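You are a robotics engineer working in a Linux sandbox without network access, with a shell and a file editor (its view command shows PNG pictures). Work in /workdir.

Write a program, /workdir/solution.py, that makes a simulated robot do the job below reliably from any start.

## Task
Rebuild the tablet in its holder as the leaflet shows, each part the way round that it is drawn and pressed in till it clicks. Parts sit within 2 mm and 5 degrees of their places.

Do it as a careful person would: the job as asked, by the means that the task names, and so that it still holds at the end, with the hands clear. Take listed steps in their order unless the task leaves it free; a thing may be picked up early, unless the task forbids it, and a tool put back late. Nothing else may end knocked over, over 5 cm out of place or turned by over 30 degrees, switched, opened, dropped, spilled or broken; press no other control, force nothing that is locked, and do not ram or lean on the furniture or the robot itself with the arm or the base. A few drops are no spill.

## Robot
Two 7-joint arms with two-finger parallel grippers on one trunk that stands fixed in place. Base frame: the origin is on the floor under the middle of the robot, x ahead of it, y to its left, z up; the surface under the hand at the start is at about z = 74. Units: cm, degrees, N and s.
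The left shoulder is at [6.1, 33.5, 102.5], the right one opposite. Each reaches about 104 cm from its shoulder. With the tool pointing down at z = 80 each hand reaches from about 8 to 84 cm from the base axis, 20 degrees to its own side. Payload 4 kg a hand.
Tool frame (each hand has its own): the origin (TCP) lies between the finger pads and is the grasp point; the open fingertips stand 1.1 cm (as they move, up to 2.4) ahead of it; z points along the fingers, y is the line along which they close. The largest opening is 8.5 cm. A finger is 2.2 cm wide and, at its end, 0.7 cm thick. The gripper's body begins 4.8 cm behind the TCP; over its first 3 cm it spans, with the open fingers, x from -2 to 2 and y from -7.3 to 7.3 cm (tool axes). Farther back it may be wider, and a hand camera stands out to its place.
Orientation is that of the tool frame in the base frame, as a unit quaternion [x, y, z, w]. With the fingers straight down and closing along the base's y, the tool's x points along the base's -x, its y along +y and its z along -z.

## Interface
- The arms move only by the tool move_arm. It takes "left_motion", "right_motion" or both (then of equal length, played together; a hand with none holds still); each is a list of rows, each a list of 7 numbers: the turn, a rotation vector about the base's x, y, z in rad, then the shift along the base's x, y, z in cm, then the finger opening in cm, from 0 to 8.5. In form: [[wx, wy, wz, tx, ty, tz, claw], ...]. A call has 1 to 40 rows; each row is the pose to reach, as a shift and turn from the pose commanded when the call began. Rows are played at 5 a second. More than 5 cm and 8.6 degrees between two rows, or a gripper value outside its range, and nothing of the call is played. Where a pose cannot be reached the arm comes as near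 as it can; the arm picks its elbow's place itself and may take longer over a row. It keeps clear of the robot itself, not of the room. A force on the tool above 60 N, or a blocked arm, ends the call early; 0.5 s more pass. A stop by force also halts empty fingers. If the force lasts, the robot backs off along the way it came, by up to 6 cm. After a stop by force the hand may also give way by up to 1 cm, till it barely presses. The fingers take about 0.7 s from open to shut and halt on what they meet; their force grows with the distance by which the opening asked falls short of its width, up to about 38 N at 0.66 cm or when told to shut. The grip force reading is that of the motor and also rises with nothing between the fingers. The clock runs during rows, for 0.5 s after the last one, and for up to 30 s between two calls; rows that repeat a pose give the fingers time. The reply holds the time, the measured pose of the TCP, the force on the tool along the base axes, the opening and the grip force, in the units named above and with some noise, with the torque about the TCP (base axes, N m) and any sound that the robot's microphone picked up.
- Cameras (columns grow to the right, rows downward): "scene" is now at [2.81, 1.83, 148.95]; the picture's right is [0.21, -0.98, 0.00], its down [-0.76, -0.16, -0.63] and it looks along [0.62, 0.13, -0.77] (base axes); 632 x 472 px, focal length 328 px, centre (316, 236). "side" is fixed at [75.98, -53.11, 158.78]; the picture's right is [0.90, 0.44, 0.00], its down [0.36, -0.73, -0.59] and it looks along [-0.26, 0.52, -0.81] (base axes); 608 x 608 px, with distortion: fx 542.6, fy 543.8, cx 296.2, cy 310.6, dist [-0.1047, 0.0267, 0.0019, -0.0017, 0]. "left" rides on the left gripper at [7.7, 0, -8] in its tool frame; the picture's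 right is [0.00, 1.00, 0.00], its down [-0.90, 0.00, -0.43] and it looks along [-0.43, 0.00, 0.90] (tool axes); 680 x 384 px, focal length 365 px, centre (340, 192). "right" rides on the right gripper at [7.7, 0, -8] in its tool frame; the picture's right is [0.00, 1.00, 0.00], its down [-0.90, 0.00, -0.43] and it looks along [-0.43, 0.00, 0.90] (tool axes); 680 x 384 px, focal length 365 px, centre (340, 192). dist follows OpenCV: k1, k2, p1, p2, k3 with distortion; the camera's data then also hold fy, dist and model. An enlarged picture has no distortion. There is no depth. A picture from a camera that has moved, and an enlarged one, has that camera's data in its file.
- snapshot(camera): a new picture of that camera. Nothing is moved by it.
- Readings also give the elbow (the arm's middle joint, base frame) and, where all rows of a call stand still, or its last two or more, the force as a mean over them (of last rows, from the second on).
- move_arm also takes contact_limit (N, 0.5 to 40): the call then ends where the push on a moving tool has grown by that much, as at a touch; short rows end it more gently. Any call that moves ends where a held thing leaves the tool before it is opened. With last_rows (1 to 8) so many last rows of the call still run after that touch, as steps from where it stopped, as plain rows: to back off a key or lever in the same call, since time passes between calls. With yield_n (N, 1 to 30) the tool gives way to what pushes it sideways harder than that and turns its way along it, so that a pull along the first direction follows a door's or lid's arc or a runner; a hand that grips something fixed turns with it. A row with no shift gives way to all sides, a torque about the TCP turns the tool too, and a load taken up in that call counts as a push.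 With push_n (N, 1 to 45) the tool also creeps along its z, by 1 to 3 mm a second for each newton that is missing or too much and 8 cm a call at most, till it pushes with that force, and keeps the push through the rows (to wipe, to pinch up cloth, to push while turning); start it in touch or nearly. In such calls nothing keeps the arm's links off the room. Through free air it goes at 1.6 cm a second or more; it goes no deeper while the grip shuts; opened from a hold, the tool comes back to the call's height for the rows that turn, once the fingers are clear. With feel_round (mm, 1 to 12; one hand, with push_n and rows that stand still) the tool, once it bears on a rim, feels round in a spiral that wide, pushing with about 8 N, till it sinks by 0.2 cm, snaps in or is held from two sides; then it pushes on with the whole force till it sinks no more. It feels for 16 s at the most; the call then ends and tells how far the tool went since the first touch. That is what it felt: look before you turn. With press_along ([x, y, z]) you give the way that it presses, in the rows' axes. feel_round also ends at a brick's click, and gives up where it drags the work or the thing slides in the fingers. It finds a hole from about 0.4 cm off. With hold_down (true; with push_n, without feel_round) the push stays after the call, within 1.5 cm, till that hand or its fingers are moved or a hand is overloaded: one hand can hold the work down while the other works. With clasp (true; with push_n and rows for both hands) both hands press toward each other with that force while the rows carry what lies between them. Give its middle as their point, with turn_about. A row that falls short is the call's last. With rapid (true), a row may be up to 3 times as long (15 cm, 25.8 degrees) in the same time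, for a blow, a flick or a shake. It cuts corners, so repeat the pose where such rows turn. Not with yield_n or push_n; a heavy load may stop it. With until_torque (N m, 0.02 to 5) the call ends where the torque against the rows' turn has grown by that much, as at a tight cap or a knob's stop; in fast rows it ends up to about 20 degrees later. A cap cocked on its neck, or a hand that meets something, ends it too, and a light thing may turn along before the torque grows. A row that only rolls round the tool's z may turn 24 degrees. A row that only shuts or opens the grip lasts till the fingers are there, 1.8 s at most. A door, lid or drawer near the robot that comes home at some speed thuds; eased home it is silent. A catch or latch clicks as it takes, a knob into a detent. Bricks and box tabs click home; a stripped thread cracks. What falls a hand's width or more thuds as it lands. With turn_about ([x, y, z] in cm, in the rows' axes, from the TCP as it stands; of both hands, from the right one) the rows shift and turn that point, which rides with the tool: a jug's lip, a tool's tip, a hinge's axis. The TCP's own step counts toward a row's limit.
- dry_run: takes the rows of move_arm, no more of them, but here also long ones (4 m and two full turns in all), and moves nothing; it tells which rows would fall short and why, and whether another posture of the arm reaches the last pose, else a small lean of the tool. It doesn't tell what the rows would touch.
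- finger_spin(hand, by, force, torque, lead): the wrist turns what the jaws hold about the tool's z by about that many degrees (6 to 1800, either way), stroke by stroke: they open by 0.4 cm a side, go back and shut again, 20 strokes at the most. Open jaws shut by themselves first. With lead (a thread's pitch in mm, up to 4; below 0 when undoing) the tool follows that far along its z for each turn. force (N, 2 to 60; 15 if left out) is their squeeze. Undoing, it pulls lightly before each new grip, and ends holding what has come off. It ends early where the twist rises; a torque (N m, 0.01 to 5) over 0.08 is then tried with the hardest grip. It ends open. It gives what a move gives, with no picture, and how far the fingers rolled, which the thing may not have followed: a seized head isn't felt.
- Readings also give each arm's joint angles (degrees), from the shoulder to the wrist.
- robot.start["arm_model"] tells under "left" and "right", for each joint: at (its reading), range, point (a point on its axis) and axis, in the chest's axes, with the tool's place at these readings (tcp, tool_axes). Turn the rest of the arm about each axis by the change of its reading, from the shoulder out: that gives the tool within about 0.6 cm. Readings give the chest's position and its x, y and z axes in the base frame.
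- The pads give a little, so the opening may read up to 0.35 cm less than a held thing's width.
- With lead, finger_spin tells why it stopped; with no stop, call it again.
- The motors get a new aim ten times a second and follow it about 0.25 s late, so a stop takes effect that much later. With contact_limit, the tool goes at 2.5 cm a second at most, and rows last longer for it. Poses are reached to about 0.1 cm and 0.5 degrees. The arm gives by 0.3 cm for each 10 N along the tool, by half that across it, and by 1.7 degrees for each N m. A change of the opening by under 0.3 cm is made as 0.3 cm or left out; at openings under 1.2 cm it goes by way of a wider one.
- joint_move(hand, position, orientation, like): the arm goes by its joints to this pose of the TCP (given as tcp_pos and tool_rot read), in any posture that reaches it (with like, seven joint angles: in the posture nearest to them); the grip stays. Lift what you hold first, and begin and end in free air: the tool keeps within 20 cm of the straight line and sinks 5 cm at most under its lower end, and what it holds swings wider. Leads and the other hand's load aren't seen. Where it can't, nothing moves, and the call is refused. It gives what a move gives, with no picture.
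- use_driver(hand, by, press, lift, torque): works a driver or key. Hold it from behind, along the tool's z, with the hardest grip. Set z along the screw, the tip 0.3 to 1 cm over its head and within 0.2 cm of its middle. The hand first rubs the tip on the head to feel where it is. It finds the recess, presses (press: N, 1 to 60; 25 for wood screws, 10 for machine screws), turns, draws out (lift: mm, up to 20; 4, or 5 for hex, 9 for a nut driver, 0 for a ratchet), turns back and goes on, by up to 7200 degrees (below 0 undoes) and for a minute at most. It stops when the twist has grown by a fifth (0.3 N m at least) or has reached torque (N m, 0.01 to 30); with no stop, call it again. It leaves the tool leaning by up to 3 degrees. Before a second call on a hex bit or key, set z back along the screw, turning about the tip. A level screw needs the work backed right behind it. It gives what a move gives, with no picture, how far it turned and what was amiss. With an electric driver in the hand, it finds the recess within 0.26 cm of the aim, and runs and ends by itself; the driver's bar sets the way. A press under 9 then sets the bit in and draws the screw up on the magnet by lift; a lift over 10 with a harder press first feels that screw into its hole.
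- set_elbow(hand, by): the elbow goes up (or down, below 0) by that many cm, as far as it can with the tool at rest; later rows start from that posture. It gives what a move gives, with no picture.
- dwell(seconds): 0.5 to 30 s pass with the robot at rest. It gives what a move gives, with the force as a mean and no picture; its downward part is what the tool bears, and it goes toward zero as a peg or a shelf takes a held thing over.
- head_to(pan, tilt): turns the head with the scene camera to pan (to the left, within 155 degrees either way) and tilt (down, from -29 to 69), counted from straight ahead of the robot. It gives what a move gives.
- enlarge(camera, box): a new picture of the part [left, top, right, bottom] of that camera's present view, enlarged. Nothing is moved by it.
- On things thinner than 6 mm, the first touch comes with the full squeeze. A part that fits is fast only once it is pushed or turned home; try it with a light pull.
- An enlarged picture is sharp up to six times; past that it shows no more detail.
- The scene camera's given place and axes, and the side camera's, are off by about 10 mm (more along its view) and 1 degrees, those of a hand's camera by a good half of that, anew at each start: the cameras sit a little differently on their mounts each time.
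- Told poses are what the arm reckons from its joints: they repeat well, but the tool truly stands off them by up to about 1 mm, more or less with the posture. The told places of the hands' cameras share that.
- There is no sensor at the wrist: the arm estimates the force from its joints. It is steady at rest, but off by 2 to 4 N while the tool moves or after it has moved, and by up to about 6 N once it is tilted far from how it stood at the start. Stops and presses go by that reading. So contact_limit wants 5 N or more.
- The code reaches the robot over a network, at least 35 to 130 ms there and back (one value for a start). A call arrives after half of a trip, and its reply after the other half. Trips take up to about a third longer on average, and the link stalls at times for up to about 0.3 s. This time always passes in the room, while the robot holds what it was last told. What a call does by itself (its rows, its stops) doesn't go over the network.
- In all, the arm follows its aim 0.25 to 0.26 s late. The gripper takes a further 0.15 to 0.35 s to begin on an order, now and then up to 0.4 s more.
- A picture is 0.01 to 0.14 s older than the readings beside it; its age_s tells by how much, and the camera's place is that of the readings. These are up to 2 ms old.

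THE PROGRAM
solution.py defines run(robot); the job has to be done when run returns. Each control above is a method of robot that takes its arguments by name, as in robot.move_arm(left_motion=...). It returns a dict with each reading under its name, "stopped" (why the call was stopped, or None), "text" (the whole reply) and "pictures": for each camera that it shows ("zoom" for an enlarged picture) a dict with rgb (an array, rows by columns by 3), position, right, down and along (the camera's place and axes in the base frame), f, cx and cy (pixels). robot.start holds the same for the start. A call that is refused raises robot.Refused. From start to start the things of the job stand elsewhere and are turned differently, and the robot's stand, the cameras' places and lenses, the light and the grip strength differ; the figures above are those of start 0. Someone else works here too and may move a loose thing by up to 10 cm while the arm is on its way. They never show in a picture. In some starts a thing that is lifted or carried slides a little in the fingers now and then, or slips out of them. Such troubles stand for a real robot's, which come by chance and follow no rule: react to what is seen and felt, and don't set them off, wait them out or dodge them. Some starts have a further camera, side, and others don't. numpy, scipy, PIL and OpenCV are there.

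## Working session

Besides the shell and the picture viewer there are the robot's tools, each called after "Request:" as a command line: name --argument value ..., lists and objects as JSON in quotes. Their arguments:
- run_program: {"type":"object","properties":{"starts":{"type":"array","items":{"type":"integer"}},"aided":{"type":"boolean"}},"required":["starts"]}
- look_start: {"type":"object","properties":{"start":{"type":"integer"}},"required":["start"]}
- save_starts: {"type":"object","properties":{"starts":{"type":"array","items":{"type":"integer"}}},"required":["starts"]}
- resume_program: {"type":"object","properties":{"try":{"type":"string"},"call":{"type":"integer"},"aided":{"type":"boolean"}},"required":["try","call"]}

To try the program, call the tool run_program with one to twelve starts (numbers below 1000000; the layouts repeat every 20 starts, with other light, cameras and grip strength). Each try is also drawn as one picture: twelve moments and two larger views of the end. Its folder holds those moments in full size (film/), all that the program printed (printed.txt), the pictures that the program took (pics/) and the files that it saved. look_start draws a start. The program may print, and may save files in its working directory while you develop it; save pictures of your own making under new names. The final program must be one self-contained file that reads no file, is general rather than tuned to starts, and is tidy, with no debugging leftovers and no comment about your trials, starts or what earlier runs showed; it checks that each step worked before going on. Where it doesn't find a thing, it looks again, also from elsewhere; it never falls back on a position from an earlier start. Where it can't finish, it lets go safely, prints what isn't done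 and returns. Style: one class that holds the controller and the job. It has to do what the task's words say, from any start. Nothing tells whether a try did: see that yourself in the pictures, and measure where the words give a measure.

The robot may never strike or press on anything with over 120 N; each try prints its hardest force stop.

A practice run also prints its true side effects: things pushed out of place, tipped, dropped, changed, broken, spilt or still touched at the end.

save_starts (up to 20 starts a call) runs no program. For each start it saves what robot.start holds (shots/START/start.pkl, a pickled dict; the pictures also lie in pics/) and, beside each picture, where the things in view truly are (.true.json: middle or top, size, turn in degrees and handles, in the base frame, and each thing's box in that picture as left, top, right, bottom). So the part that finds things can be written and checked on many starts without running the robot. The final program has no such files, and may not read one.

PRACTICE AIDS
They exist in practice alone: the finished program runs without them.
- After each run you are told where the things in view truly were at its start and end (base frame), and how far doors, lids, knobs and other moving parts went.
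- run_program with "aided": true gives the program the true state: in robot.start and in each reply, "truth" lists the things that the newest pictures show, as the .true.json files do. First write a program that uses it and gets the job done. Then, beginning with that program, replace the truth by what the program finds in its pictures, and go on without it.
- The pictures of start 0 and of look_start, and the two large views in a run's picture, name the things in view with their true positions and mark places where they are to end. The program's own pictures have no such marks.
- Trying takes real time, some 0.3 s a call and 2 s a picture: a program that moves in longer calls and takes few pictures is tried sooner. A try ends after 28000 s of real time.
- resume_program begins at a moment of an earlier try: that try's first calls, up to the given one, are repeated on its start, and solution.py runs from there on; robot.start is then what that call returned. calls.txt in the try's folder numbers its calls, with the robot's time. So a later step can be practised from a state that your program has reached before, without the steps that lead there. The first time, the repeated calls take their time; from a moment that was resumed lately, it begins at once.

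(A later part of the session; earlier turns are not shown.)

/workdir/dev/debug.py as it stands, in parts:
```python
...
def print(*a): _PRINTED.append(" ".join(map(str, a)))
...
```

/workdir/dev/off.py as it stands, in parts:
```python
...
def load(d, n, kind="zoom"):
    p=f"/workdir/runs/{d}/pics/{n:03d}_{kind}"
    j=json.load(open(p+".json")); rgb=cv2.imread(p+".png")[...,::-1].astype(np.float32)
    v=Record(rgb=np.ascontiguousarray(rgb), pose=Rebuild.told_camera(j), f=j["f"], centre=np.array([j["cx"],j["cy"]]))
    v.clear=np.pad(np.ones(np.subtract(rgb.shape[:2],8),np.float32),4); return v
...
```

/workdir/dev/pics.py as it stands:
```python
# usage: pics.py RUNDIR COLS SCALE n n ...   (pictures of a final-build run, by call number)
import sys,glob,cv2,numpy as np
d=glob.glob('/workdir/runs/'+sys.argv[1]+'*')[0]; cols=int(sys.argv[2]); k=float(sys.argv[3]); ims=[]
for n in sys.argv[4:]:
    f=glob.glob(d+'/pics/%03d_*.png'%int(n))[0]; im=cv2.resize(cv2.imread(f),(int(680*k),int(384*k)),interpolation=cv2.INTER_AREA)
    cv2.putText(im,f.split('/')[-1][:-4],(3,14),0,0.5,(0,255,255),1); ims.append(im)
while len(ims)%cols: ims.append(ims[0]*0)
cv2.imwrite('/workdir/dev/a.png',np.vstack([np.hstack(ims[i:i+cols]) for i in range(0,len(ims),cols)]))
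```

```bash
cd /workdir && sed -n 1,330p solution.py
```

```text
"""Rebuilds a tablet in its holder with two arms that are guided by their hand cameras.

Lengths are in cm, angles in degrees and poses are 4x4 matrices. A thing's own frame has
u to the right and v up as the leaflet draws it, and its origin under its middle.
"""
import itertools
from contextlib import suppress
from types import SimpleNamespace as Record

import cv2
import numpy as np
from scipy.optimize import least_squares
from scipy.spatial.transform import Rotation


# ---------------------------------------------------------------- poses

def shift(x=0.0, y=0.0, z=0.0):
    pose = np.eye(4)
    pose[:3, 3] = x, y, z
    return pose


def turn(x=0.0, y=0.0, z=0.0):
    pose = np.eye(4)
    pose[:3, :3] = Rotation.from_rotvec([x, y, z], degrees=True).as_matrix()
    return pose


def from_vector(vector):
    return shift(*vector[:3]) @ turn(*vector[3:])


def to_vector(pose):
    return np.r_[pose[:3, 3], Rotation.from_matrix(pose[:3, :3]).as_rotvec(degrees=True)]


def carry_points(pose, points):
    return np.asarray(points, float) @ pose[:3, :3].T + pose[:3, 3]


def yaw_of(pose):
    return np.degrees(np.arctan2(pose[1, 0], pose[0, 0]))


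def tilt_of(pose):
    return np.degrees(np.arccos(np.clip(pose[2, 2], -1, 1)))


def levelled(pose, height=None):
    return shift(*pose[:2, 3], pose[2, 3] if height is None else height) @ turn(z=yaw_of(pose))


inverse, norm = np.linalg.inv, np.linalg.norm


# ---------------------------------------------------------------- what the things look like

SILVER, GREY, DARK, BLACK = (195, 197, 200), (130, 131, 136), (65, 65, 68), (25, 25, 28)
GOLD, ORANGE, RED, CREAM = (215, 175, 75), (205, 125, 45), (195, 55, 50), (225, 220, 205)
BLUE, NAVY, GREEN, TEAL = (55, 88, 170), (40, 48, 85), (50, 122, 75), (65, 135, 115)


def box(u, v, width, depth, top, colour, corner=0.0, foot=None):
    """A rounded rectangle at the height `top`; with `foot` it has sides that reach down to there."""
    return Record(middle=np.array([u, v]), half=np.array([width, depth]) / 2, top=top,
                  colour=colour, corner=corner, foot=foot)


def disc(u, v, radius, top, colour, foot=None):
    return box(u, v, 2 * radius, 2 * radius, top, colour, radius, foot)


def shield_shapes(width):
    holes = [disc(u * (width / 2 - 0.4), v, 0.06, 0.4, DARK) for u in (-1, 1) for v in (-0.6, 0.6)]
    return [box(0, 0, width, 2.0, 0.4, SILVER, 0.08, 0)] + holes


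def camera_shapes(width, body, top, colour):
    return [box(0, 0, width, width, body, colour, 0.1, 0), disc(0, 0, 0.42 * width, top, DARK),
            disc(0, 0, 0.26 * width, top, NAVY), disc(0, 0, 0.105 * width, top, BLACK)]


# ---------------------------------------------------------------- pictures

def outline(shape, spacing):
    """Points along a shape's edge and their outward normals."""
    points, normals = [], []
    inner = shape.half - shape.corner
    for quarter, sign in enumerate(np.array([(1, 1), (-1, 1), (-1, -1), (1, -1)])):
        axis = quarter % 2
        count = int(round(2 * inner[1 - axis] / spacing))
        normal = np.eye(2)[axis] * sign
        for k in range(count):
            along = inner[1 - axis] * ((2 * k + 1) / count - 1)
            points.append(normal * shape.half + np.eye(2)[1 - axis] * along)
            normals.append(normal)
        count = int(np.ceil(1.5 * shape.corner / spacing))
        for k in range(count):
            angle = np.pi / 2 * (quarter + (k + 0.5) / count)
            normals.append(np.array([np.cos(angle), np.sin(angle)]))
            points.append(inner * sign + shape.corner * normals[-1])
    return shape.middle + np.reshape(points, (-1, 2)), np.reshape(normals, (-1, 2))


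def outside(shape, points):
    """How far points lie outside a shape."""
    beyond = abs(points - shape.middle) - shape.half + shape.corner
    return norm(np.maximum(beyond, 0), axis=-1) + np.minimum(beyond.max(-1), 0) - shape.corner


def edges_of(shapes):
    """Rows of point, normal, whether the edge is a side's foot, and the step in colour across it."""
    rows = []
    for index, shape in enumerate(shapes):
        under = [other for other in shapes[:index] if outside(other, shape.middle) < 0]
        step = np.log(np.add(under[-1].colour, 25) / np.add(shape.colour, 25)) if under else np.zeros(3)
        points, normals = outline(shape, 0.04 + 0.08 * np.sqrt(shape.half.sum()))
        bevel = 0.0 if shape.foot is None else 0.022
        rows += [[*(p - bevel * n), shape.top, *n, 0, 0, *step] for p, n in zip(points, normals)]
        if bevel:
            rows += [[*p, shape.foot + bevel, *n, 0, 1, *step] for p, n in zip(points, normals)]
    return np.array(rows)


def inner_edges(thing):
    return thing.edges[len(edges_of(thing.shapes[:1])):]


def project(view, points):
    local = (np.asarray(points, float) - view.pose[:3, 3]) @ view.pose[:3, :3]
    return view.centre + view.f * local[..., :2] / np.maximum(local[..., 2:], 0.1)


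def corners_of(thing, margin):
    return [(*(thing.half + margin) * (u, v), z) for u in (-1, 1) for v in (-1, 1) for z in (thing.foot, thing.height)]


def hide(view, pose, points):
    """Marks the part of a picture that a body covers."""
    cv2.fillConvexPoly(view.clear, cv2.convexHull(project(view, carry_points(pose, points)).astype(np.int32)), 0)


def sample(image, pixels):
    pixels = (np.clip(pixels, -9, 9999) - 0.5).astype(np.float32)
    return cv2.remap(image, pixels[..., 0], pixels[..., 1], cv2.INTER_LINEAR)


def softened(view, place, size):
    """The picture, blurred by about `size` cm as seen at a place."""
    return cv2.GaussianBlur(view.rgb, (0, 0), max(0.5, size * view.f / norm(place - view.pose[:3, 3])))


def without_dots(view, place, size):
    """A view without the dark dots that are under `size` cm across as seen at a place."""
    across = int(size * view.f / norm(place - view.pose[:3, 3])) | 1
    spot = cv2.getStructuringElement(cv2.MORPH_ELLIPSE, (across, across))
    return Record(**{**vars(view), "rgb": cv2.morphologyEx(view.rgb, cv2.MORPH_CLOSE, spot)})


def edge_profiles(views, edges, pose, reach):
    """For each edge point in sight: the contrast along a line across it, and how the pose moves it."""
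    contrasts, slopes = [np.zeros((0, 41))], [np.zeros((0, 6))]
    for view in views:
        rays = edges[:, :3] - carry_points(inverse(pose), view.pose[:3, 3])
        facing = -np.sum(rays * edges[:, 3:6], 1) / norm(rays, axis=1)
        clear = sample(view.clear, project(view, carry_points(pose, edges[:, :3]))[None])[0] > 0.99
        keep = clear & ((edges[:, 6] == 0) | (facing > 0.2))
        if not keep.any():
            continue
        points, normals, rays = edges[keep, :3], edges[keep, 3:6], rays[keep]
        lines = points[:, None] + normals[:, None] * (np.arange(-21, 22) * reach / 20)[:, None]
        blur = max(0.02, reach / 18)
        colours = sample(softened(view, pose[:3, 3], blur), project(view, carry_points(pose, lines)))
        steps = (colours[:, 2:] - colours[:, :-2]) / (colours.mean(axis=1, keepdims=True) + 25)
        contrast = norm(steps, axis=2) * max(blur, 0.8 * norm(rays, axis=1).mean() / view.f) / (reach / 10)
        wanted = edges[keep, None, 7:]
        alike = (np.sum(steps * wanted, 2) + 1e-9) / (norm(steps, axis=2) * norm(wanted, axis=2) + 1e-9)
        contrast *= np.clip(1.3 * alike, 0.15, 1)
        seen = normals - np.outer(np.sum(normals * rays, 1) / rays[:, 2], [0, 0, 1])
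        contrasts.append(contrast)
        slopes.append(np.c_[seen, np.radians(np.cross(points, seen))])
    return np.vstack(contrasts), np.vstack(slopes)


def guesses(views, edges, pose, reach, angle):
    """The few shifts and turns of a pose, in its own plane, that put its edges on the most contrast."""
    contrast, slopes = edge_profiles(views, edges, pose, reach)
    if len(contrast) < 12:
        return []
    angle = min(angle, 0.7 * reach / max(abs(slopes[:, 5]).max(), 1e-3))
    shifts = np.linspace(-0.8, 0.8, 25) * reach
    grid = np.array(list(itertools.product(shifts, shifts, np.linspace(-angle, angle, 13))))
    index = np.rint(grid @ slopes[:, [0, 1, 5]].T * 20 / reach).astype(int) + 21
    strength = np.pad(contrast / (contrast + 0.06), ((0, 0), (1, 1)), mode="mean")
    votes, best = strength[np.arange(len(strength)), np.clip(index, 0, 42)].sum(1), []
    enough = 0.8 * votes.max()
    while len(best) < 4 and votes.max() >= enough > 0:
        u, v, yaw = grid[votes.argmax()]
        best.append(pose @ shift(u, v) @ turn(z=yaw))
        votes[np.hypot(grid[:, 0] - u, grid[:, 1] - v) < max(0.1, 0.2 * reach)] = 0
    return best


def refine(views, edges, pose, reach, expected, spread):
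    """Pulls a pose onto the nearest edges. Gives it with the share of edge points that then match."""
    spread = np.maximum(spread, 1e-4)
    for span in [reach / 3 ** k for k in range(1, 4) if reach / 3 ** k > 0.15] + [0.12, 0.1]:
        contrast, slopes = edge_profiles(views, edges, pose, span)
        if len(contrast) < 12:
            return pose, 0.0
        offsets, rows, step = np.linspace(-span, span, 41), np.arange(len(contrast)), np.zeros(6)
        peaks = contrast[:, 1:-1] * (contrast[:, 1:-1] >= contrast[:, :-2]) * (contrast[:, 1:-1] > contrast[:, 2:])
        moved = to_vector(inverse(expected) @ pose)
        for width in np.array([0.4, 0.35, 0.3, 0.3, 0.3]) * span:
            near = np.exp(-0.5 * ((offsets[1:-1] - (slopes @ step)[:, None]) / (1.2 * width)) ** 2)
            best = (peaks * near).argmax(1) + 1
            before, peak, after = (contrast[rows, best + k] for k in (-1, 0, 1))
            between = np.clip((after - before) / (4 * peak - 2 * before - 2 * after + 1e-9), -1, 1)
            found = offsets[best] + between * span / 20
            weight = peak / (peak + 0.06) / (1 + ((found - slopes @ step) / width) ** 2) / (0.5 * span) ** 2
            step = np.linalg.solve(slopes.T * weight @ slopes + np.diag(spread ** -2.0),
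                                   slopes.T * weight @ found - moved / spread ** 2)
        pose = pose @ from_vector(step)
    return pose, np.mean((abs(found - slopes @ step) < 0.04) * np.minimum(peak / 0.05, 1))


def best_of(fits):
    return max(fits, key=lambda entry: entry[1])


def fit(views, edges, pose, reach, spread):
    """The pose within `reach` that lays a thing's edges on those in the pictures, and how well (0 to 1).

    `spread` says how uncertain each of the pose's six values is.
    """
    return best_of(refine(views, edges, guess, reach, pose, spread)
                   for guess in guesses(views, edges, pose, reach, 3 * spread[5]) + [pose])


def at_height(view, pose, height):
    """The pose slid along its line of sight to another height."""
    ray = pose[:3, 3] - view.pose[:3, 3]
    return shift(*ray * (height - pose[2, 3]) / ray[2]) @ pose


def locate(views, thing, guess, heights):
    """The pose and match of a thing, perhaps tilted, at any of some heights, from a guess in the first picture."""
    first, edges, top = views[0], thing.edges, shift(z=thing.shapes[0].top)

    def at(pose, height):
        return at_height(first, pose @ top, height + top[2, 3]) @ inverse(top)

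    def judged(pose, match):  # the pictures need not agree to a hair
        apart = [refine([view], edges, pose, 0.5, pose, [1, 1, 0, 0, 0, 0]) for view in views]
        alone = np.mean([own_match - norm((own - pose)[:3, 3]) for own, own_match in apart])
        return pose, max(match, alone) + 0.08 * (tilt_of(pose) < 1)

    spread = [1, 1, 0, 0, 0, 4] if tilt_of(guess) < 1 else [1, 1, 0, 10, 10, 5]
    guess = best_of(fit([first], edges, at(guess, height), 0.4, spread) for height in heights[1::3])[0]
    starts = [at(guess, height) for height in heights]
    pose, match = best_of(judged(*refine(views, edges, start, 0.9, start, [1, 1, 1, 0, 0, 4])) for start in starts)
    tilted = [pose @ top @ turn(u, v) @ inverse(top) for u in (-22, 0, 22) for v in (-22, 0, 22) if match < 0.95]
    return best_of([(pose, match)] + [judged(*fit(views, edges, start, 0.5, [1, 1, 1, 12, 12, 5])) for start in tilted])


def markings(views, thing, pose):
    """How well the markings on a part's face match at a pose (0 to 1)."""
    return refine(views, inner_edges(thing), pose, 0.1, pose, np.zeros(6))[1]


def stands_out(view, thing, pose):
    """Whether a face of a thing's plain colour lies at a pose and differs from what is on all four sides of it."""
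    def colour(middle, half):
        points = carry_points(pose @ shift(*middle, thing.height), floor_grid(half, 20))
        return np.log(sample(view.rgb, project(view, points)).mean((0, 1)) + 25)

    inside = colour((0, 0), 0.6 * thing.half)
    steps = [abs(colour(way * (thing.half + 0.12), 0.6 * thing.half * abs(way[::-1])) - inside).max()
             for way in np.array([(1, 0), (0, 1), (-1, 0), (0, -1)])]
    return min(steps) > 0.2 and np.ptp(inside - np.log(np.add(thing.shapes[0].colour, 25))) < 0.55


def clutter(view, pose, half):
    """The share of a level rectangle in which a picture shows edges, as of mats, stands and rims."""
    light = np.log(softened(view, pose[:3, 3], 0.08) + 25)
    edges = np.float32(cv2.morphologyEx(light, cv2.MORPH_GRADIENT, np.ones((3, 3))).max(2) > 0.1) * view.clear
    return sample(edges, project(view, carry_points(pose, floor_grid(half, 6)))).mean()


def features(image):
    """Edge directions regardless of sign, and colour regardless of brightness."""
    light = np.log(cv2.GaussianBlur(image, (0, 0), 0.6) + 25)
    gx, gy = (cv2.Sobel(light, cv2.CV_32F, *order, scale=1 / 8) for order in ((1, 0), (0, 1)))
    square = np.sum(gx * gx + gy * gy, 2)
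    direction = np.dstack([np.sum(gx * gx - gy * gy, 2), np.sum(2 * gx * gy, 2)]) / (square + 0.01)[..., None]
    colour = np.dstack([light[..., 0] - light[..., 1], light[..., 2] - light[..., :2].mean(2)])
    return cv2.GaussianBlur(direction, (0, 0), 0.8), colour


def comes_along(before, after, thing, pose, region):
    """Whether what lies round a part, in the same region, has risen with the hand from one picture to the next."""
    ground, rise = carry_points(pose, floor_grid(thing.half + 3.5, 8)), after.tool @ inverse(before.tool)
    hide(before, pose, corners_of(thing, 0.25))
    hide(after, rise @ pose, corners_of(thing, 0.25))
    edges, clear = [], region(ground) == region(pose[:3, 3])
    for view, points in (before, ground), (after, ground), (after, carry_points(rise, ground)):
        pixels = project(view, points)
        edges.append(features(sample(softened(view, pose[:3, 3], 0.06), pixels))[0])
        clear &= cv2.erode(sample(view.clear, pixels), np.ones((5, 5))) > 0.99
    unlike_stayed, unlike_rose = (np.sum((edges[0] - later)[clear] ** 2) for later in edges[1:])
    return unlike_stayed > 1.1 * unlike_rose + 3


def floor_grid(half, scale):
    u, v = (np.arange(-round(h * scale), round(h * scale) + 1) / scale for h in half)
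    return np.dstack([*np.meshgrid(u, v), np.zeros((len(v), len(u)))])


def drawing(shapes, scale):
    """A thing's picture from above, and the mask of its footprint."""
    grid = floor_grid(shapes[0].half + 4 / scale, scale)[..., :2]
    image, covers = np.full((*grid.shape[:2], 3), GREY, np.float32), []
    for shape in shapes:
        covers.append(outside(shape, grid) * scale)
        image += (np.clip(0.5 - covers[-1], 0, 1)[..., None] * (shape.colour - image)).astype(np.float32)
    return image, (covers[0] < 2).astype(np.float32), (covers[0] < -1).astype(np.float32)


def search(views, shapes, middle, radius, span=360, slope=np.eye(4)):
```

```bash
cd /workdir && sed -n 440,560p solution.py; sed -n 895,945p solution.py; ls shots | head -30
```

```text
def turned_round(view, thing, pose, match):
    """Whether a picture shows a part some quarter turns away from the pose that was fitted to it."""
    if match > 0.9 or len(thing.shapes) == 1:
        return False
    merit = match + markings([view], thing, pose)
    others = (fit_upright(view, thing, pose @ turn(z=angle), 0.55, [1, 1, 0, 0, 0, 10])
              for angle in range(90, thing.span, 90))
    return any(its + markings([view], thing, other) > merit + 0.15 for other, its in others)


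def candidates(view, thing, place, radius):
    """Guesses at a part round a place, lying any way up or leaning on something, as (lie, score, pose)."""
    lies, slopes = lies_of(thing), [turn(*45 * turn(z=angle)[:3, 0]) for angle in range(0, 360, 45)]
    level = [(lie, *entry) for lie in lies for entry in search([view], lie.shapes, place, radius, lie.span)[:2]]
    leaning = [(thing, *search([view], thing.shapes, place, 1.4 * radius, thing.span, slope)[0]) for slope in slopes]
    return [entry for entry in level + sorted(leaning, key=lambda entry: -entry[1])[:2] if entry[1] > 0.3]


def locate_cover(views, place, radius):
    """The pose and match of the back cover round a place, where it may lean on anything."""
    levels = [search(views[:1], COVER.shapes, place + (0, 0, rise), radius)[0] for rise in (0, 1.5, 3)]
    guess = max(levels, key=lambda entry: entry[0])[1]
    return best_of(fit(views, COVER.edges, guess @ turn(u, v) @ turn(z=yaw), 1.5, [2, 2, 2, 10, 10, 5])
                   for u in (-8, 0, 8) for v in (-6, 0, 6) for yaw in (0, 180))


def block_round(thing, pose):
    """The upright block that a tilted part fills, with some room below it, and that block's pose."""
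    corners = carry_points(inverse(levelled(pose)) @ pose, corners_of(thing, 0))
    low, high = corners.min(0) - (0, 0, 0.3), corners.max(0)
    width, depth, height = high - low
    block = part(thing.name, [box(0, 0, width, depth, (height + thing.height + 0.3) / 2, GREY)])
    return block, levelled(pose) @ shift(*(low + high)[:2] / 2, low[2])


BOARD = part("main board", [
    box(0, 0, 11.2, 2.6, 0.12, GREEN, 0.1), box(4.3, 0, 0.8, 1.6, 0.35, CREAM),
    box(-2.6, 0, 3.03, 1.63, 0.4, GOLD), box(-2.6, 0, 2.7, 1.3, 0.41, DARK),
    box(1.4, 0, 1.83, 1.63, 0.4, GOLD), box(1.4, 0, 1.5, 1.3, 0.41, DARK)],
    across="v", low=-0.3, clear=0.42, presses=((-0.4, 0), (-2.6, 0), (1.4, 0)), spread=3.3)
WIDE_SHIELD = part("wide shield", shield_shapes(3.4), 180, clear=0.36)
SMALL_SHIELD = part("small shield", shield_shapes(2.2), 180, "v", clear=0.36)
LARGE_CAMERA = part("large camera", camera_shapes(1.4, 0.48, 0.6, SILVER), 90, "u", 0.02)
SMALL_CAMERA = part("small camera", camera_shapes(1.0, 0.4, 0.5, GOLD), 90, "u")
MOTOR = part("vibration motor", [disc(0, 0, 0.6, 0.4, SILVER, 0), disc(0, 0, 0.42, 0.4, RED)], 1, clear=0.2)
READER = part("card reader", [
    box(0, 0, 2.23, 1.43, 0.28, CREAM, 0.1, 0), box(0, 0, 2.02, 1.22, 0.38, SILVER),
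    *[box(u, v, 0.5, 0.14, 0.4, DARK) for u in (-0.5, 0.5) for v in (-0.26, 0.26)]], 180, "v", -0.17)
ANTENNA = part("antenna", [
    box(0, 0, 2.4, 0.9, 0.4, ORANGE, 0.1, 0), *[box(0.3 * k, 0, 0.13, 0.66, 0.4, GOLD) for k in range(-3, 4)]],
    180, "v")
CHARGER = part("charging board", [
    box(0, 0, 2.4, 2.0, 0.12, BLUE, 0.1), box(-0.6, 0, 0.7, 1.9, 0.46, DARK),
    box(0.73, 0, 0.84, 0.84, 0.42, SILVER, 0.1)], across="v", low=-0.25)
SOCKET = part("headphone socket", [
    box(0, 0, 1.6, 1.2, 0.55, BLUE, 0.1, 0), box(0.52, 0, 0.48, 1.08, 0.55, SILVER),
    *[box(u, 0, 0.16, 0.28, 0.55, GOLD) for u in (-0.6, -0.3, 0)]], low=0.08, clear=0.44)
SPEAKER = part("loudspeaker", [
    box(0, 0, 2.2, 3.0, 0.6, DARK, 0.25, 0), box(0, 0, 1.8, 2.6, 0.6, GREY, 0.25)], 180, "u", 0.12, 0.44)
BATTERY = part("battery", [
    box(0, 0, 5.42, 7.42, 0.46, DARK, 0.1, 0.04), box(0, 3.22, 5.26, 0.82, 0.5, GOLD),
    box(0, -2.52, 3.0, 1.22, 0.5, SILVER)],
    across="u", low=0.0, clear=0.54, presses=((0, 0), (0, 2), (0, -2)), spread=3.3)
PLATE = part("white plate", [
    box(0, 0, 9.0, 2.6, 0.4, CREAM, 0.3, 0), *[box(0.4 * k, 0, 0.12, 1.8, 0.4, GREY) for k in range(-3, 4)]],
    180, "v", clear=0.25, presses=((0, 0), (-3, 0), (3, 0)), spread=6.0)
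WINDOW = part("camera window", [
    box(0, 0, 2.0, 2.0, 0.4, SILVER, 0.4, 0), disc(0, 0, 0.7, 0.4, BLACK)], 90, clear=0.25)
COVER = part("back cover", [  # its origin lies on its upper face
    box(0, 0, 20.36, 12.56, -0.05, TEAL, 0.9), disc(-8, 4.4, 0.6, 0, DARK), box(0, -2.2, 8.8, 2.4, 0, (55, 105, 92))],
    presses=((0, 0.6), (-5, 1), (5, 1)), spread=8.5, foot=-0.65, likeness=0.55)
for ribbed in (ANTENNA, PLATE):  # evenly spaced ribs would also match one rib further on
    ribbed.edges = edges_of([*ribbed.shapes[:2], ribbed.shapes[-1]])
THICKNESS, NEAR_EDGE, FAR_EDGE = 0.65, np.array([0, -6.1, -0.65]), np.array([0, 6.28, -0.5])

POCKETS = [(BOARD, -0.8, 4.2), (LARGE_CAMERA, -8, 4.4), (SMALL_CAMERA, 6, 4.5), (MOTOR, -8, -0.5),
           (READER, -8, 1.9), (ANTENNA, 8, -0.9), (CHARGER, 8.2, 1.6), (SOCKET, 8.4, 4.5),
           (SPEAKER, -8, -3.8), (SPEAKER, 8, -3.8), (BATTERY, -3.1, -1.5), (BATTERY, 3.1, -1.5)]
FLOOR = box(0, 0, 19.8, 12.0, 0, (150, 152, 152), 0.6)
TRACES = [box(u, -0.7, 0.25, 6.0, 0, ORANGE) for u in (-6.4, 6.4)]
MARKS = [box(u, v, 0.53, 0.28, 0, GOLD) for _, u, v in POCKETS]
SCREWS = [disc(u, v, 0.15, 0.02, (230, 230, 230))
          for u, v in ((-6.6, 1), (-9.3, 0.4), (-6.6, -5.2), (0, -5.6), (6.6, -5.2), (6.4, 3), (9.4, 3.3))]
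TABLET = part("tablet", [
    box(0, 0, 21.2, 13.4, 0, ORANGE), box(0, 0, 20.4, 12.6, 0.37, DARK, 0.9), FLOOR, *TRACES,
    *[box(u, v, *(2 * p.half + rim), 0, colour) for p, u, v in POCKETS for rim, colour in ((0.3, DARK), (0, GREY))],
    *MARKS])
TABLET.edges = edges_of([FLOOR, *TRACES, *MARKS, *SCREWS])[len(edges_of([FLOOR])):]
TABLET.edges = TABLET.edges[(abs(abs(TABLET.edges[:, 0]) - 6.4) > 0.1) | (abs(TABLET.edges[:, 4]) < 0.99)]

# The leaflet's steps: a part, what it goes into, and its place there.
STEPS = [(thing, TABLET, shift(u, v)) for thing, u, v in POCKETS]
STEPS[1:1] = [(WIDE_SHIELD, BOARD, shift(-2.6, 0, 0.12)), (SMALL_SHIELD, BOARD, shift(1.4, 0, 0.12))]
CLOSED = shift(z=0.87)
STEPS += [(COVER, TABLET, CLOSED), (PLATE, COVER, shift(0, -2.2)), (WINDOW, COVER, shift(-8, 4.4))]
KINDS = list({thing.name: thing for thing, _, _ in STEPS}.values())

STAND, PEDESTAL, MAT, TABLE = 1.3, -0.45, -1.37, -1.95  # where loose parts lie, from the tablet's floor
DETENT = 0.1                                # a part lies this high in its place until it is pressed in


# ---------------------------------------------------------------- the robot

DOWN = turn(y=180)
SIDEWAYS = turn(x=-90) @ turn(z=180)  # the fingers point along v and close upright
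SHOULDER, WRIST = np.array([6.1, 33.5, 102.5]), 31.0
EASY_REACH, FULL_REACH = 72.0, 73.35   # from the shoulder to the wrist
HOME_JOINTS = [-30, 20, -25, 105, 12, 58, 70]
CORNER = 1.08                          # from a fingertip's middle to its corners
HOVER, CARRY = 4.5, 1.6                # heights for looking and for carrying
CAMERA_OVER, CAMERA_UNDER = 62, -52    # the steepest leans that keep a hand off the table
CLASP = 5.0                            # the opening of hands that carry the cover between them
ATTEMPTS = 24


def tip(width):
    """How far the fingertips stand ahead of the TCP at an opening."""
    return 2.4 - 5.715 + np.sqrt(5.715 ** 2 - ((width - 1.4) / 2) ** 2)


def tips_at(lean, width, offset):
                if covers(thing, pose, place, margin)]

    def occupied(self, place):
        return self.in_tablet(place, 0.5) or bool(self.loose_near(place, 0.1))

    def shows_other(self, view, place):
        """Whether another loose part, perhaps shifted a little, is what a picture shows at a place."""
        for other, known in self.loose_near(place, 2):
            guess = search([view], other.shapes, known[:3, 3], 2, other.span)[0][1]
            pose, match = fit([view], other.edges, guess, 0.4, [1, 1, 0, 0, 0, 5])
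            if match > 0.75 and covers(other, pose, place, 0.1):
                return True
        return False

    def survey(self, place, things):
        """Looks round a place for things, and notes where they lie."""
        hand = self.nearer_hand(np.r_[place[:2], 76])
        place = np.r_[place[:2], hand.floor + (STAND if things == [COVER] else PEDESTAL)]
        wide = self.view_from_above(hand, place, 36 if things[0].half.max() > 3 else 32)
        for thing in things:
            for score, guess in search([wide], thing.shapes, place, 18, thing.span)[:4]:
                if score < 0.15 or not self.missing(thing):
                    break
                if self.occupied(guess[:3, 3]):
                    continue
                view = self.look(hand, thing, guess, 1.0)
                fits = [fit([view], thing.edges, at_height(view, guess, height), 0.8, [1, 1, 0.1, 0, 0, 8])
                        for height in (place[2], hand.floor + (MAT + TABLE) / 2 - thing.foot)]
                pose, match = max(fits, key=lambda entry: entry[1] + 0.12 * (entry is fits[0]))
                if match > thing.likeness:
                    self.loose[thing.name].append(self.as_drawn(thing, pose))

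    def survey_table(self):
        tablet = self.poses[TABLET.name]
        things = [thing for thing in KINDS if thing is not COVER]
        for place, large in (((27, -1, 0), False), ((-27, 2, 0), True)):
            self.survey(carry_points(tablet, place), [t for t in things if (t.half.max() > 3) == large])
        turns = [yaw_of(pose) for thing in (SPEAKER, CHARGER, SOCKET) for pose in self.loose[thing.name]]
        if turns:  # the motor shows no way round, so it is taken to lie as its neighbours do
            self.loose[MOTOR.name] = [shift(*pose[:3, 3]) @ turn(z=np.median(turns)) for pose in self.loose[MOTOR.name]]

    def find(self, thing):
        """Where a part of this kind lies face up; looks for it if that is not known."""
        side = -1 if thing.half.max() > 3 else 1
        places = [(28, 20), (34, 10), (28, 30)] if thing is COVER else []
        places += [(side * u, v) for u, v in ((27, -1), (34, 7), (34, -10), (18, -12), (18, 4), (0, -4), (0, -18),
                                              (46, -4), (-22, -4))]
        for u, v in places:
            if self.loose[thing.name]:
                break
            self.survey(carry_points(self.poses[TABLET.name], (u, v, 0)), [thing])
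0
1
10
11
12
13
14
15
16
17
18
19
2
3
4
5
6
7
8
9
```

```bash
cd /workdir && python3 - <<'E'
import json,glob
for s in range(20):
    fs=glob.glob('shots/%d/pics/*.true.json'%s)
    seen={}
    for f in fs:
        d=json.load(open(f))
        L=d if isinstance(d,list) else d.get('things',d)
        for t in L:
            seen[t['name']]=t
    if s==13:
        for k,t in seen.items(): print(t)
    print(s,[(k[:14],t.get('turn_deg',t.get('turn'))) for k,t in seen.items() if any(w in k for w in ('motor','mat','tray'))])
E
```

```text
0 [('vibration moto', None)]
1 [('vibration moto', None)]
2 [('vibration moto', None)]
3 [('vibration moto', None)]
4 [('vibration moto', None)]
5 [('vibration moto', None)]
6 [('vibration moto', None)]
7 [('vibration moto', None)]
8 [('vibration moto', None)]
9 [('vibration moto', None)]
10 [('vibration moto', None)]
11 [('vibration moto', None)]
12 [('vibration moto', None)]
{'name': 'main board', 'centre': [78.6, 41.5, 75.7], 'size': [11.2, 2.6, 0.4], 'yaw': -62.0, 'tilt': 0, 'foot_top_z': [75.5, 75.9], 'box': [572, 338, 627, 365]}
{'name': 'large camera', 'centre': [71.8, -17.2, 75.8], 'size': [1.4, 1.4, 0.6], 'yaw': -114.0, 'tilt': 0, 'foot_top_z': [75.5, 76.1]}
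{'name': 'small camera', 'centre': [62.6, -25.7, 75.8], 'size': [1.0, 1.0, 0.5], 'yaw': -114.0, 'tilt': 0, 'foot_top_z': [75.5, 76.0], 'box': [41, 250, 52, 260]}
{'name': 'card reader', 'centre': [65.8, -32.9, 75.7], 'size': [2.2, 1.4, 0.4], 'yaw': -18.0, 'tilt': 0, 'foot_top_z': [75.5, 75.9], 'box': [0, 269, 4, 285]}
{'name': 'vibration motor', 'centre': [59.4, -18.5, 75.7], 'size': [1.2, 1.2, 0.4], 'yaw': -109.0, 'tilt': 0, 'foot_top_z': [75.5, 75.9], 'box': [94, 227, 107, 238]}
{'name': 'headphone socket', 'centre': [66.6, -15.2, 75.8], 'size': [1.6, 1.2, 0.6], 'yaw': -108.0, 'tilt': 0, 'foot_top_z': [75.5, 76.0], 'box': [135, 277, 151, 289]}
{'name': 'charging board', 'centre': [57.4, -23.7, 75.7], 'size': [2.4, 2.0, 0.5], 'yaw': -109.0, 'tilt': 0, 'foot_top_z': [75.5, 76.0], 'box': [36, 205, 61, 227]}
{'name': 'antenna module', 'centre': [69.8, -22.5, 75.7], 'size': [2.4, 0.9, 0.4], 'yaw': -21.0, 'tilt': 0, 'foot_top_z': [75.5, 75.9], 'box': [86, 294, 97, 311]}
{'name': 'loudspeaker', 'centre': [55.4, -28.9, 75.8], 'size': [2.2, 3.0, 0.6], 'yaw': -108.0, 'tilt': 0, 'foot_top_z': [75.5, 76.1], 'box': [0, 189, 7, 215]}
{'name': 'tablet battery', 'centre': [73.2, 33.3, 75.7], 'size': [5.4, 7.4, 0.5], 'yaw': -61.0, 'tilt': 0, 'foot_top_z': [75.5, 76.0], 'box': [535, 300, 555, 328]}
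{'name': 'wide shield', 'centre': [67.8, -27.7, 75.7], 'size': [3.4, 2.0, 0.4], 'yaw': -20.0, 'tilt': 0, 'foot_top_z': [75.5, 75.9], 'box': [35, 276, 55, 303]}
{'name': 'small shield', 'centre': [60.6, -30.9, 75.7], 'size': [2.2, 2.0, 0.4], 'yaw': -114.0, 'tilt': 0, 'foot_top_z': [75.5, 75.9], 'box': [0, 233, 8, 251]}
{'name': 'back cover', 'centre': [91.7, -22.3, 77.0], 'size': [20.4, 12.6, 0.8], 'yaw': -75.0, 'tilt': 0, 'foot_top_z': [76.6, 77.4]}
{'name': 'camera window', 'centre': [64.6, -20.5, 75.7], 'size': [2.0, 2.0, 0.4], 'yaw': -113.0, 'tilt': 0, 'foot_top_z': [75.5, 75.9], 'box': [86, 260, 106, 278]}
13 [('vibration moto', None)]
14 [('vibration moto', None)]
15 [('vibration moto', None)]
16 [('vibration moto', None)]
17 [('vibration moto', None)]
18 [('vibration moto', None)]
19 [('vibration moto', None)]
```

```bash
cd /workdir && python3 - <<'E'
import json,glob,numpy as np
for s in range(20):
    seen={}
    for f in glob.glob('shots/%d/pics/*.true.json'%s):
        d=json.load(open(f))
        L=d if isinstance(d,list) else d.get('things',d)
        for t in L: seen[t['name']]=t['yaw']
    nb=[seen[k] for k in ('loudspeaker','charging board','headphone socket') if k in seen]
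    print(s,seen.get('vibration motor'),nb,'diff',seen.get('vibration motor',np.nan)-np.median(nb))
E
cat dev/reds.py | head -30; cat dev/p_motor.py | head -40; sed -n 1,5p runs/073_start193/calls.txt; wc -l runs/073_start193/calls.txt
```

```text
0 -87.0 [-85.0, -87.0, -86.0] diff -1.0
1 -78.0 [-77.0, -78.0, -77.0] diff -1.0
2 -96.0 [-94.0, -96.0, -95.0] diff -1.0
3 -110.0 [-109.0, -110.0, -109.0] diff -1.0
4 -57.0 [-56.0, -57.0, -56.0] diff -1.0
5 -87.0 [-85.0, -87.0, -86.0] diff -1.0
6 -121.0 [-119.0, -121.0, -120.0] diff -1.0
7 -57.0 [-55.0, -57.0, -56.0] diff -1.0
8 -104.0 [-103.0, -105.0, -104.0] diff 0.0
9 -92.0 [-90.0, -92.0, -91.0] diff -1.0
10 -66.0 [-65.0, -66.0, -65.0] diff -1.0
11 -89.0 [-87.0, -89.0, -88.0] diff -1.0
12 -96.0 [-94.0, -96.0, -95.0] diff -1.0
13 -109.0 [-108.0, -109.0, -108.0] diff -1.0
14 -114.0 [-113.0, -114.0, -113.0] diff -1.0
15 -87.0 [-86.0, -87.0, -86.0] diff -1.0
16 -105.0 [-104.0, -105.0, -104.0] diff -1.0
17 -121.0 [-120.0, -121.0, -120.0] diff -1.0
18 -87.0 [-85.0, -87.0, -86.0] diff -1.0
19 -85.0 [-84.0, -85.0, -84.0] diff -1.0
# usage: reds.py RUNDIR -> numbers of zoom pictures with much red (the motor close up)
import sys,glob,cv2,numpy as np
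out=[]
for f in sorted(glob.glob('/workdir/runs/'+sys.argv[1]+'/pics/*_zoom.png'),key=lambda f:int(f.split('/')[-1].split('_')[0])):
    im=cv2.imread(f)[::4,::4].astype(float); b,g,r=im[...,0],im[...,1],im[...,2]
    if np.mean((r>2.0*g)&(r>2.0*b)&(r>40))>0.006: out.append(int(f.split('/')[-1].split('_')[0]))
print(*out)

_rel = Rebuild.release
_LAST = [None]
def _mt(self, hand):
    self.robot.snapshot(camera=hand.name)
    t = _truth("vibration motor")
    return t[0] if t else None
def _rel2(self, hand, opening=0.3):
    a = _mt(self, hand); err = self.tool(hand)[:3, 3] - hand.aim[:3, 3]; F = self.force(hand)
    _rel(self, hand, opening)
    _LAST[0] = (a, _mt(self, hand), err.round(2).tolist(), F.round(1).tolist())
Rebuild.release = _rel2
VARIANTS = [0.3, 0.2, 0.12]
def main(robot):
    j = Rebuild(robot); j.persist("tablet", j.prepare)
    home = j.loose[MOTOR.name][0].copy(); pose = home.copy(); seat = STEPS[5][2]
    for trial in range(18):
        MOTOR.clear = VARIANTS[trial % 3]
        ang = np.radians(45 + 90 * (trial // 3) + 20 * (trial // 12))
        try:
            hand = j.bring(MOTOR, pose, TABLET, shift(0.05 * np.cos(ang), 0.05 * np.sin(ang)) @ seat)
            a, b, err, F = _LAST[0]
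            log("TRIAL", MOTOR.clear, a and b and round(b[1] - a[1]), a, b, err, F)
        except Setback as e:
            log("FAIL", trial, e); j.recover(); break
        for again in range(4):
            try:
                c = _mt(j, hand)
                inside = j.poses["tablet"] @ shift(z=DETENT) @ seat
                plan = j.plan(MOTOR, inside, home, 24, "uv")
                plan.grip = shift(z=0.17 + 0.03 * again) @ plan.grip
                j.approach(inside, plan)
                j.grasp(MOTOR, inside, plan, 0.3)
                j.move(plan.hand, shift(z=1.5) @ plan.hand.aim, pace=0.5)
                j.look_at_held(plan.hand, MOTOR)
                j.set_down(plan.hand, MOTOR, home)
                break
            except Setback as e:
                log("MISS", trial, e); j.recover()
        else:
1 1.1 s dwell
2 1.1 s snapshot
3 1.2 s snapshot
4 5.0 s joint_move
5 18.1 s joint_move
887 runs/073_start193/calls.txt
```

```bash
cd /workdir && python3 - <<'E'
import glob,cv2,numpy as np
d='runs/073_start193'
fs=sorted(glob.glob(d+'/pics/*_zoom.png'),key=lambda f:int(f.split('/')[-1].split('_')[0]))
out=[]
for f in fs:
    im=cv2.imread(f).astype(float); b,g,r=im[...,0],im[...,1],im[...,2]
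    m=(r>g*1.9)&(r>b*1.9)&(r>90)&(g<b*1.4)
    out.append((m.sum(),f))
best=[f for n,f in out if n>2500]
print([(f.split('/')[-1],n) for n,f in out if n>1200])
E
```

```text
[('055_zoom.png', np.int64(1674)), ('058_zoom.png', np.int64(1607)), ('405_zoom.png', np.int64(7566)), ('407_zoom.png', np.int64(7627)), ('425_zoom.png', np.int64(7292)), ('435_zoom.png', np.int64(7152)), ('478_zoom.png', np.int64(5941)), ('487_zoom.png', np.int64(6149)), ('496_zoom.png', np.int64(6200))]
```

```bash
cd /workdir && python3 dev/pics.py 073_start193 3 0.9 405 407 416 425 430 435 2>&1 | tail -3; sed -n 398,440p runs/073_start193/calls.txt | tr '\n' ';'; ls runs/073_start193/pics | grep -E '^4[0-3]'
```

```text
    f=glob.glob(d+'/pics/%03d_*.png'%int(n))[0]; im=cv2.resize(cv2.imread(f),(int(680*k),int(384*k)),interpolation=cv2.INTER_AREA)
      ~~~~~~~~~~~~~~~~~~~~~~~~~~~~~~~~~~~~~~^^^
IndexError: list index out of range
398 584.4 s move_arm;399 585.5 s move_arm;400 585.5 s enlarge;401 586.8 s move_arm;402 586.8 s enlarge;403 587.8 s move_arm;404 589.8 s move_arm;405 591.5 s move_arm;406 591.6 s snapshot;407 592.7 s move_arm;408 592.8 s snapshot;409 592.8 s enlarge;410 593.9 s move_arm;411 597.9 s move_arm;412 597.9 s enlarge;413 600.0 s move_arm;414 601.5 s move_arm;415 602.9 s move_arm;416 604.4 s move_arm;417 608.4 s move_arm;418 610.3 s joint_move;419 613.5 s move_arm;420 615.0 s move_arm;421 615.1 s enlarge;422 616.7 s move_arm;423 616.8 s enlarge;424 617.6 s move_arm;425 620.6 s move_arm;426 622.5 s move_arm;427 622.5 s snapshot;428 623.9 s move_arm;429 624.0 s snapshot;430 624.0 s enlarge;431 625.6 s move_arm;432 628.8 s move_arm;433 628.8 s enlarge;434 629.0 s enlarge;435 630.2 s move_arm;436 631.8 s move_arm;437 633.1 s move_arm;438 634.6 s move_arm;439 636.1 s move_arm;440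 636.2 s enlarge;400_right.json
400_right.png
405_zoom.json
405_zoom.png
407_zoom.json
407_zoom.png
411_left.json
411_left.png
413_left.json
413_left.png
414_zoom.json
414_zoom.png
417_zoom.json
417_zoom.png
418_zoom.json
418_zoom.png
424_zoom.json
424_zoom.png
425_zoom.json
425_zoom.png
434_zoom.json
434_zoom.png
435_zoom.json
435_zoom.png
439_right.json
439_right.png
```

```bash
cd /workdir && python3 dev/pics.py 073_start193 3 0.9 405 407 414 417 418 424 425 434 435 2>&1 | tail -3
```

```text
(no output)
```

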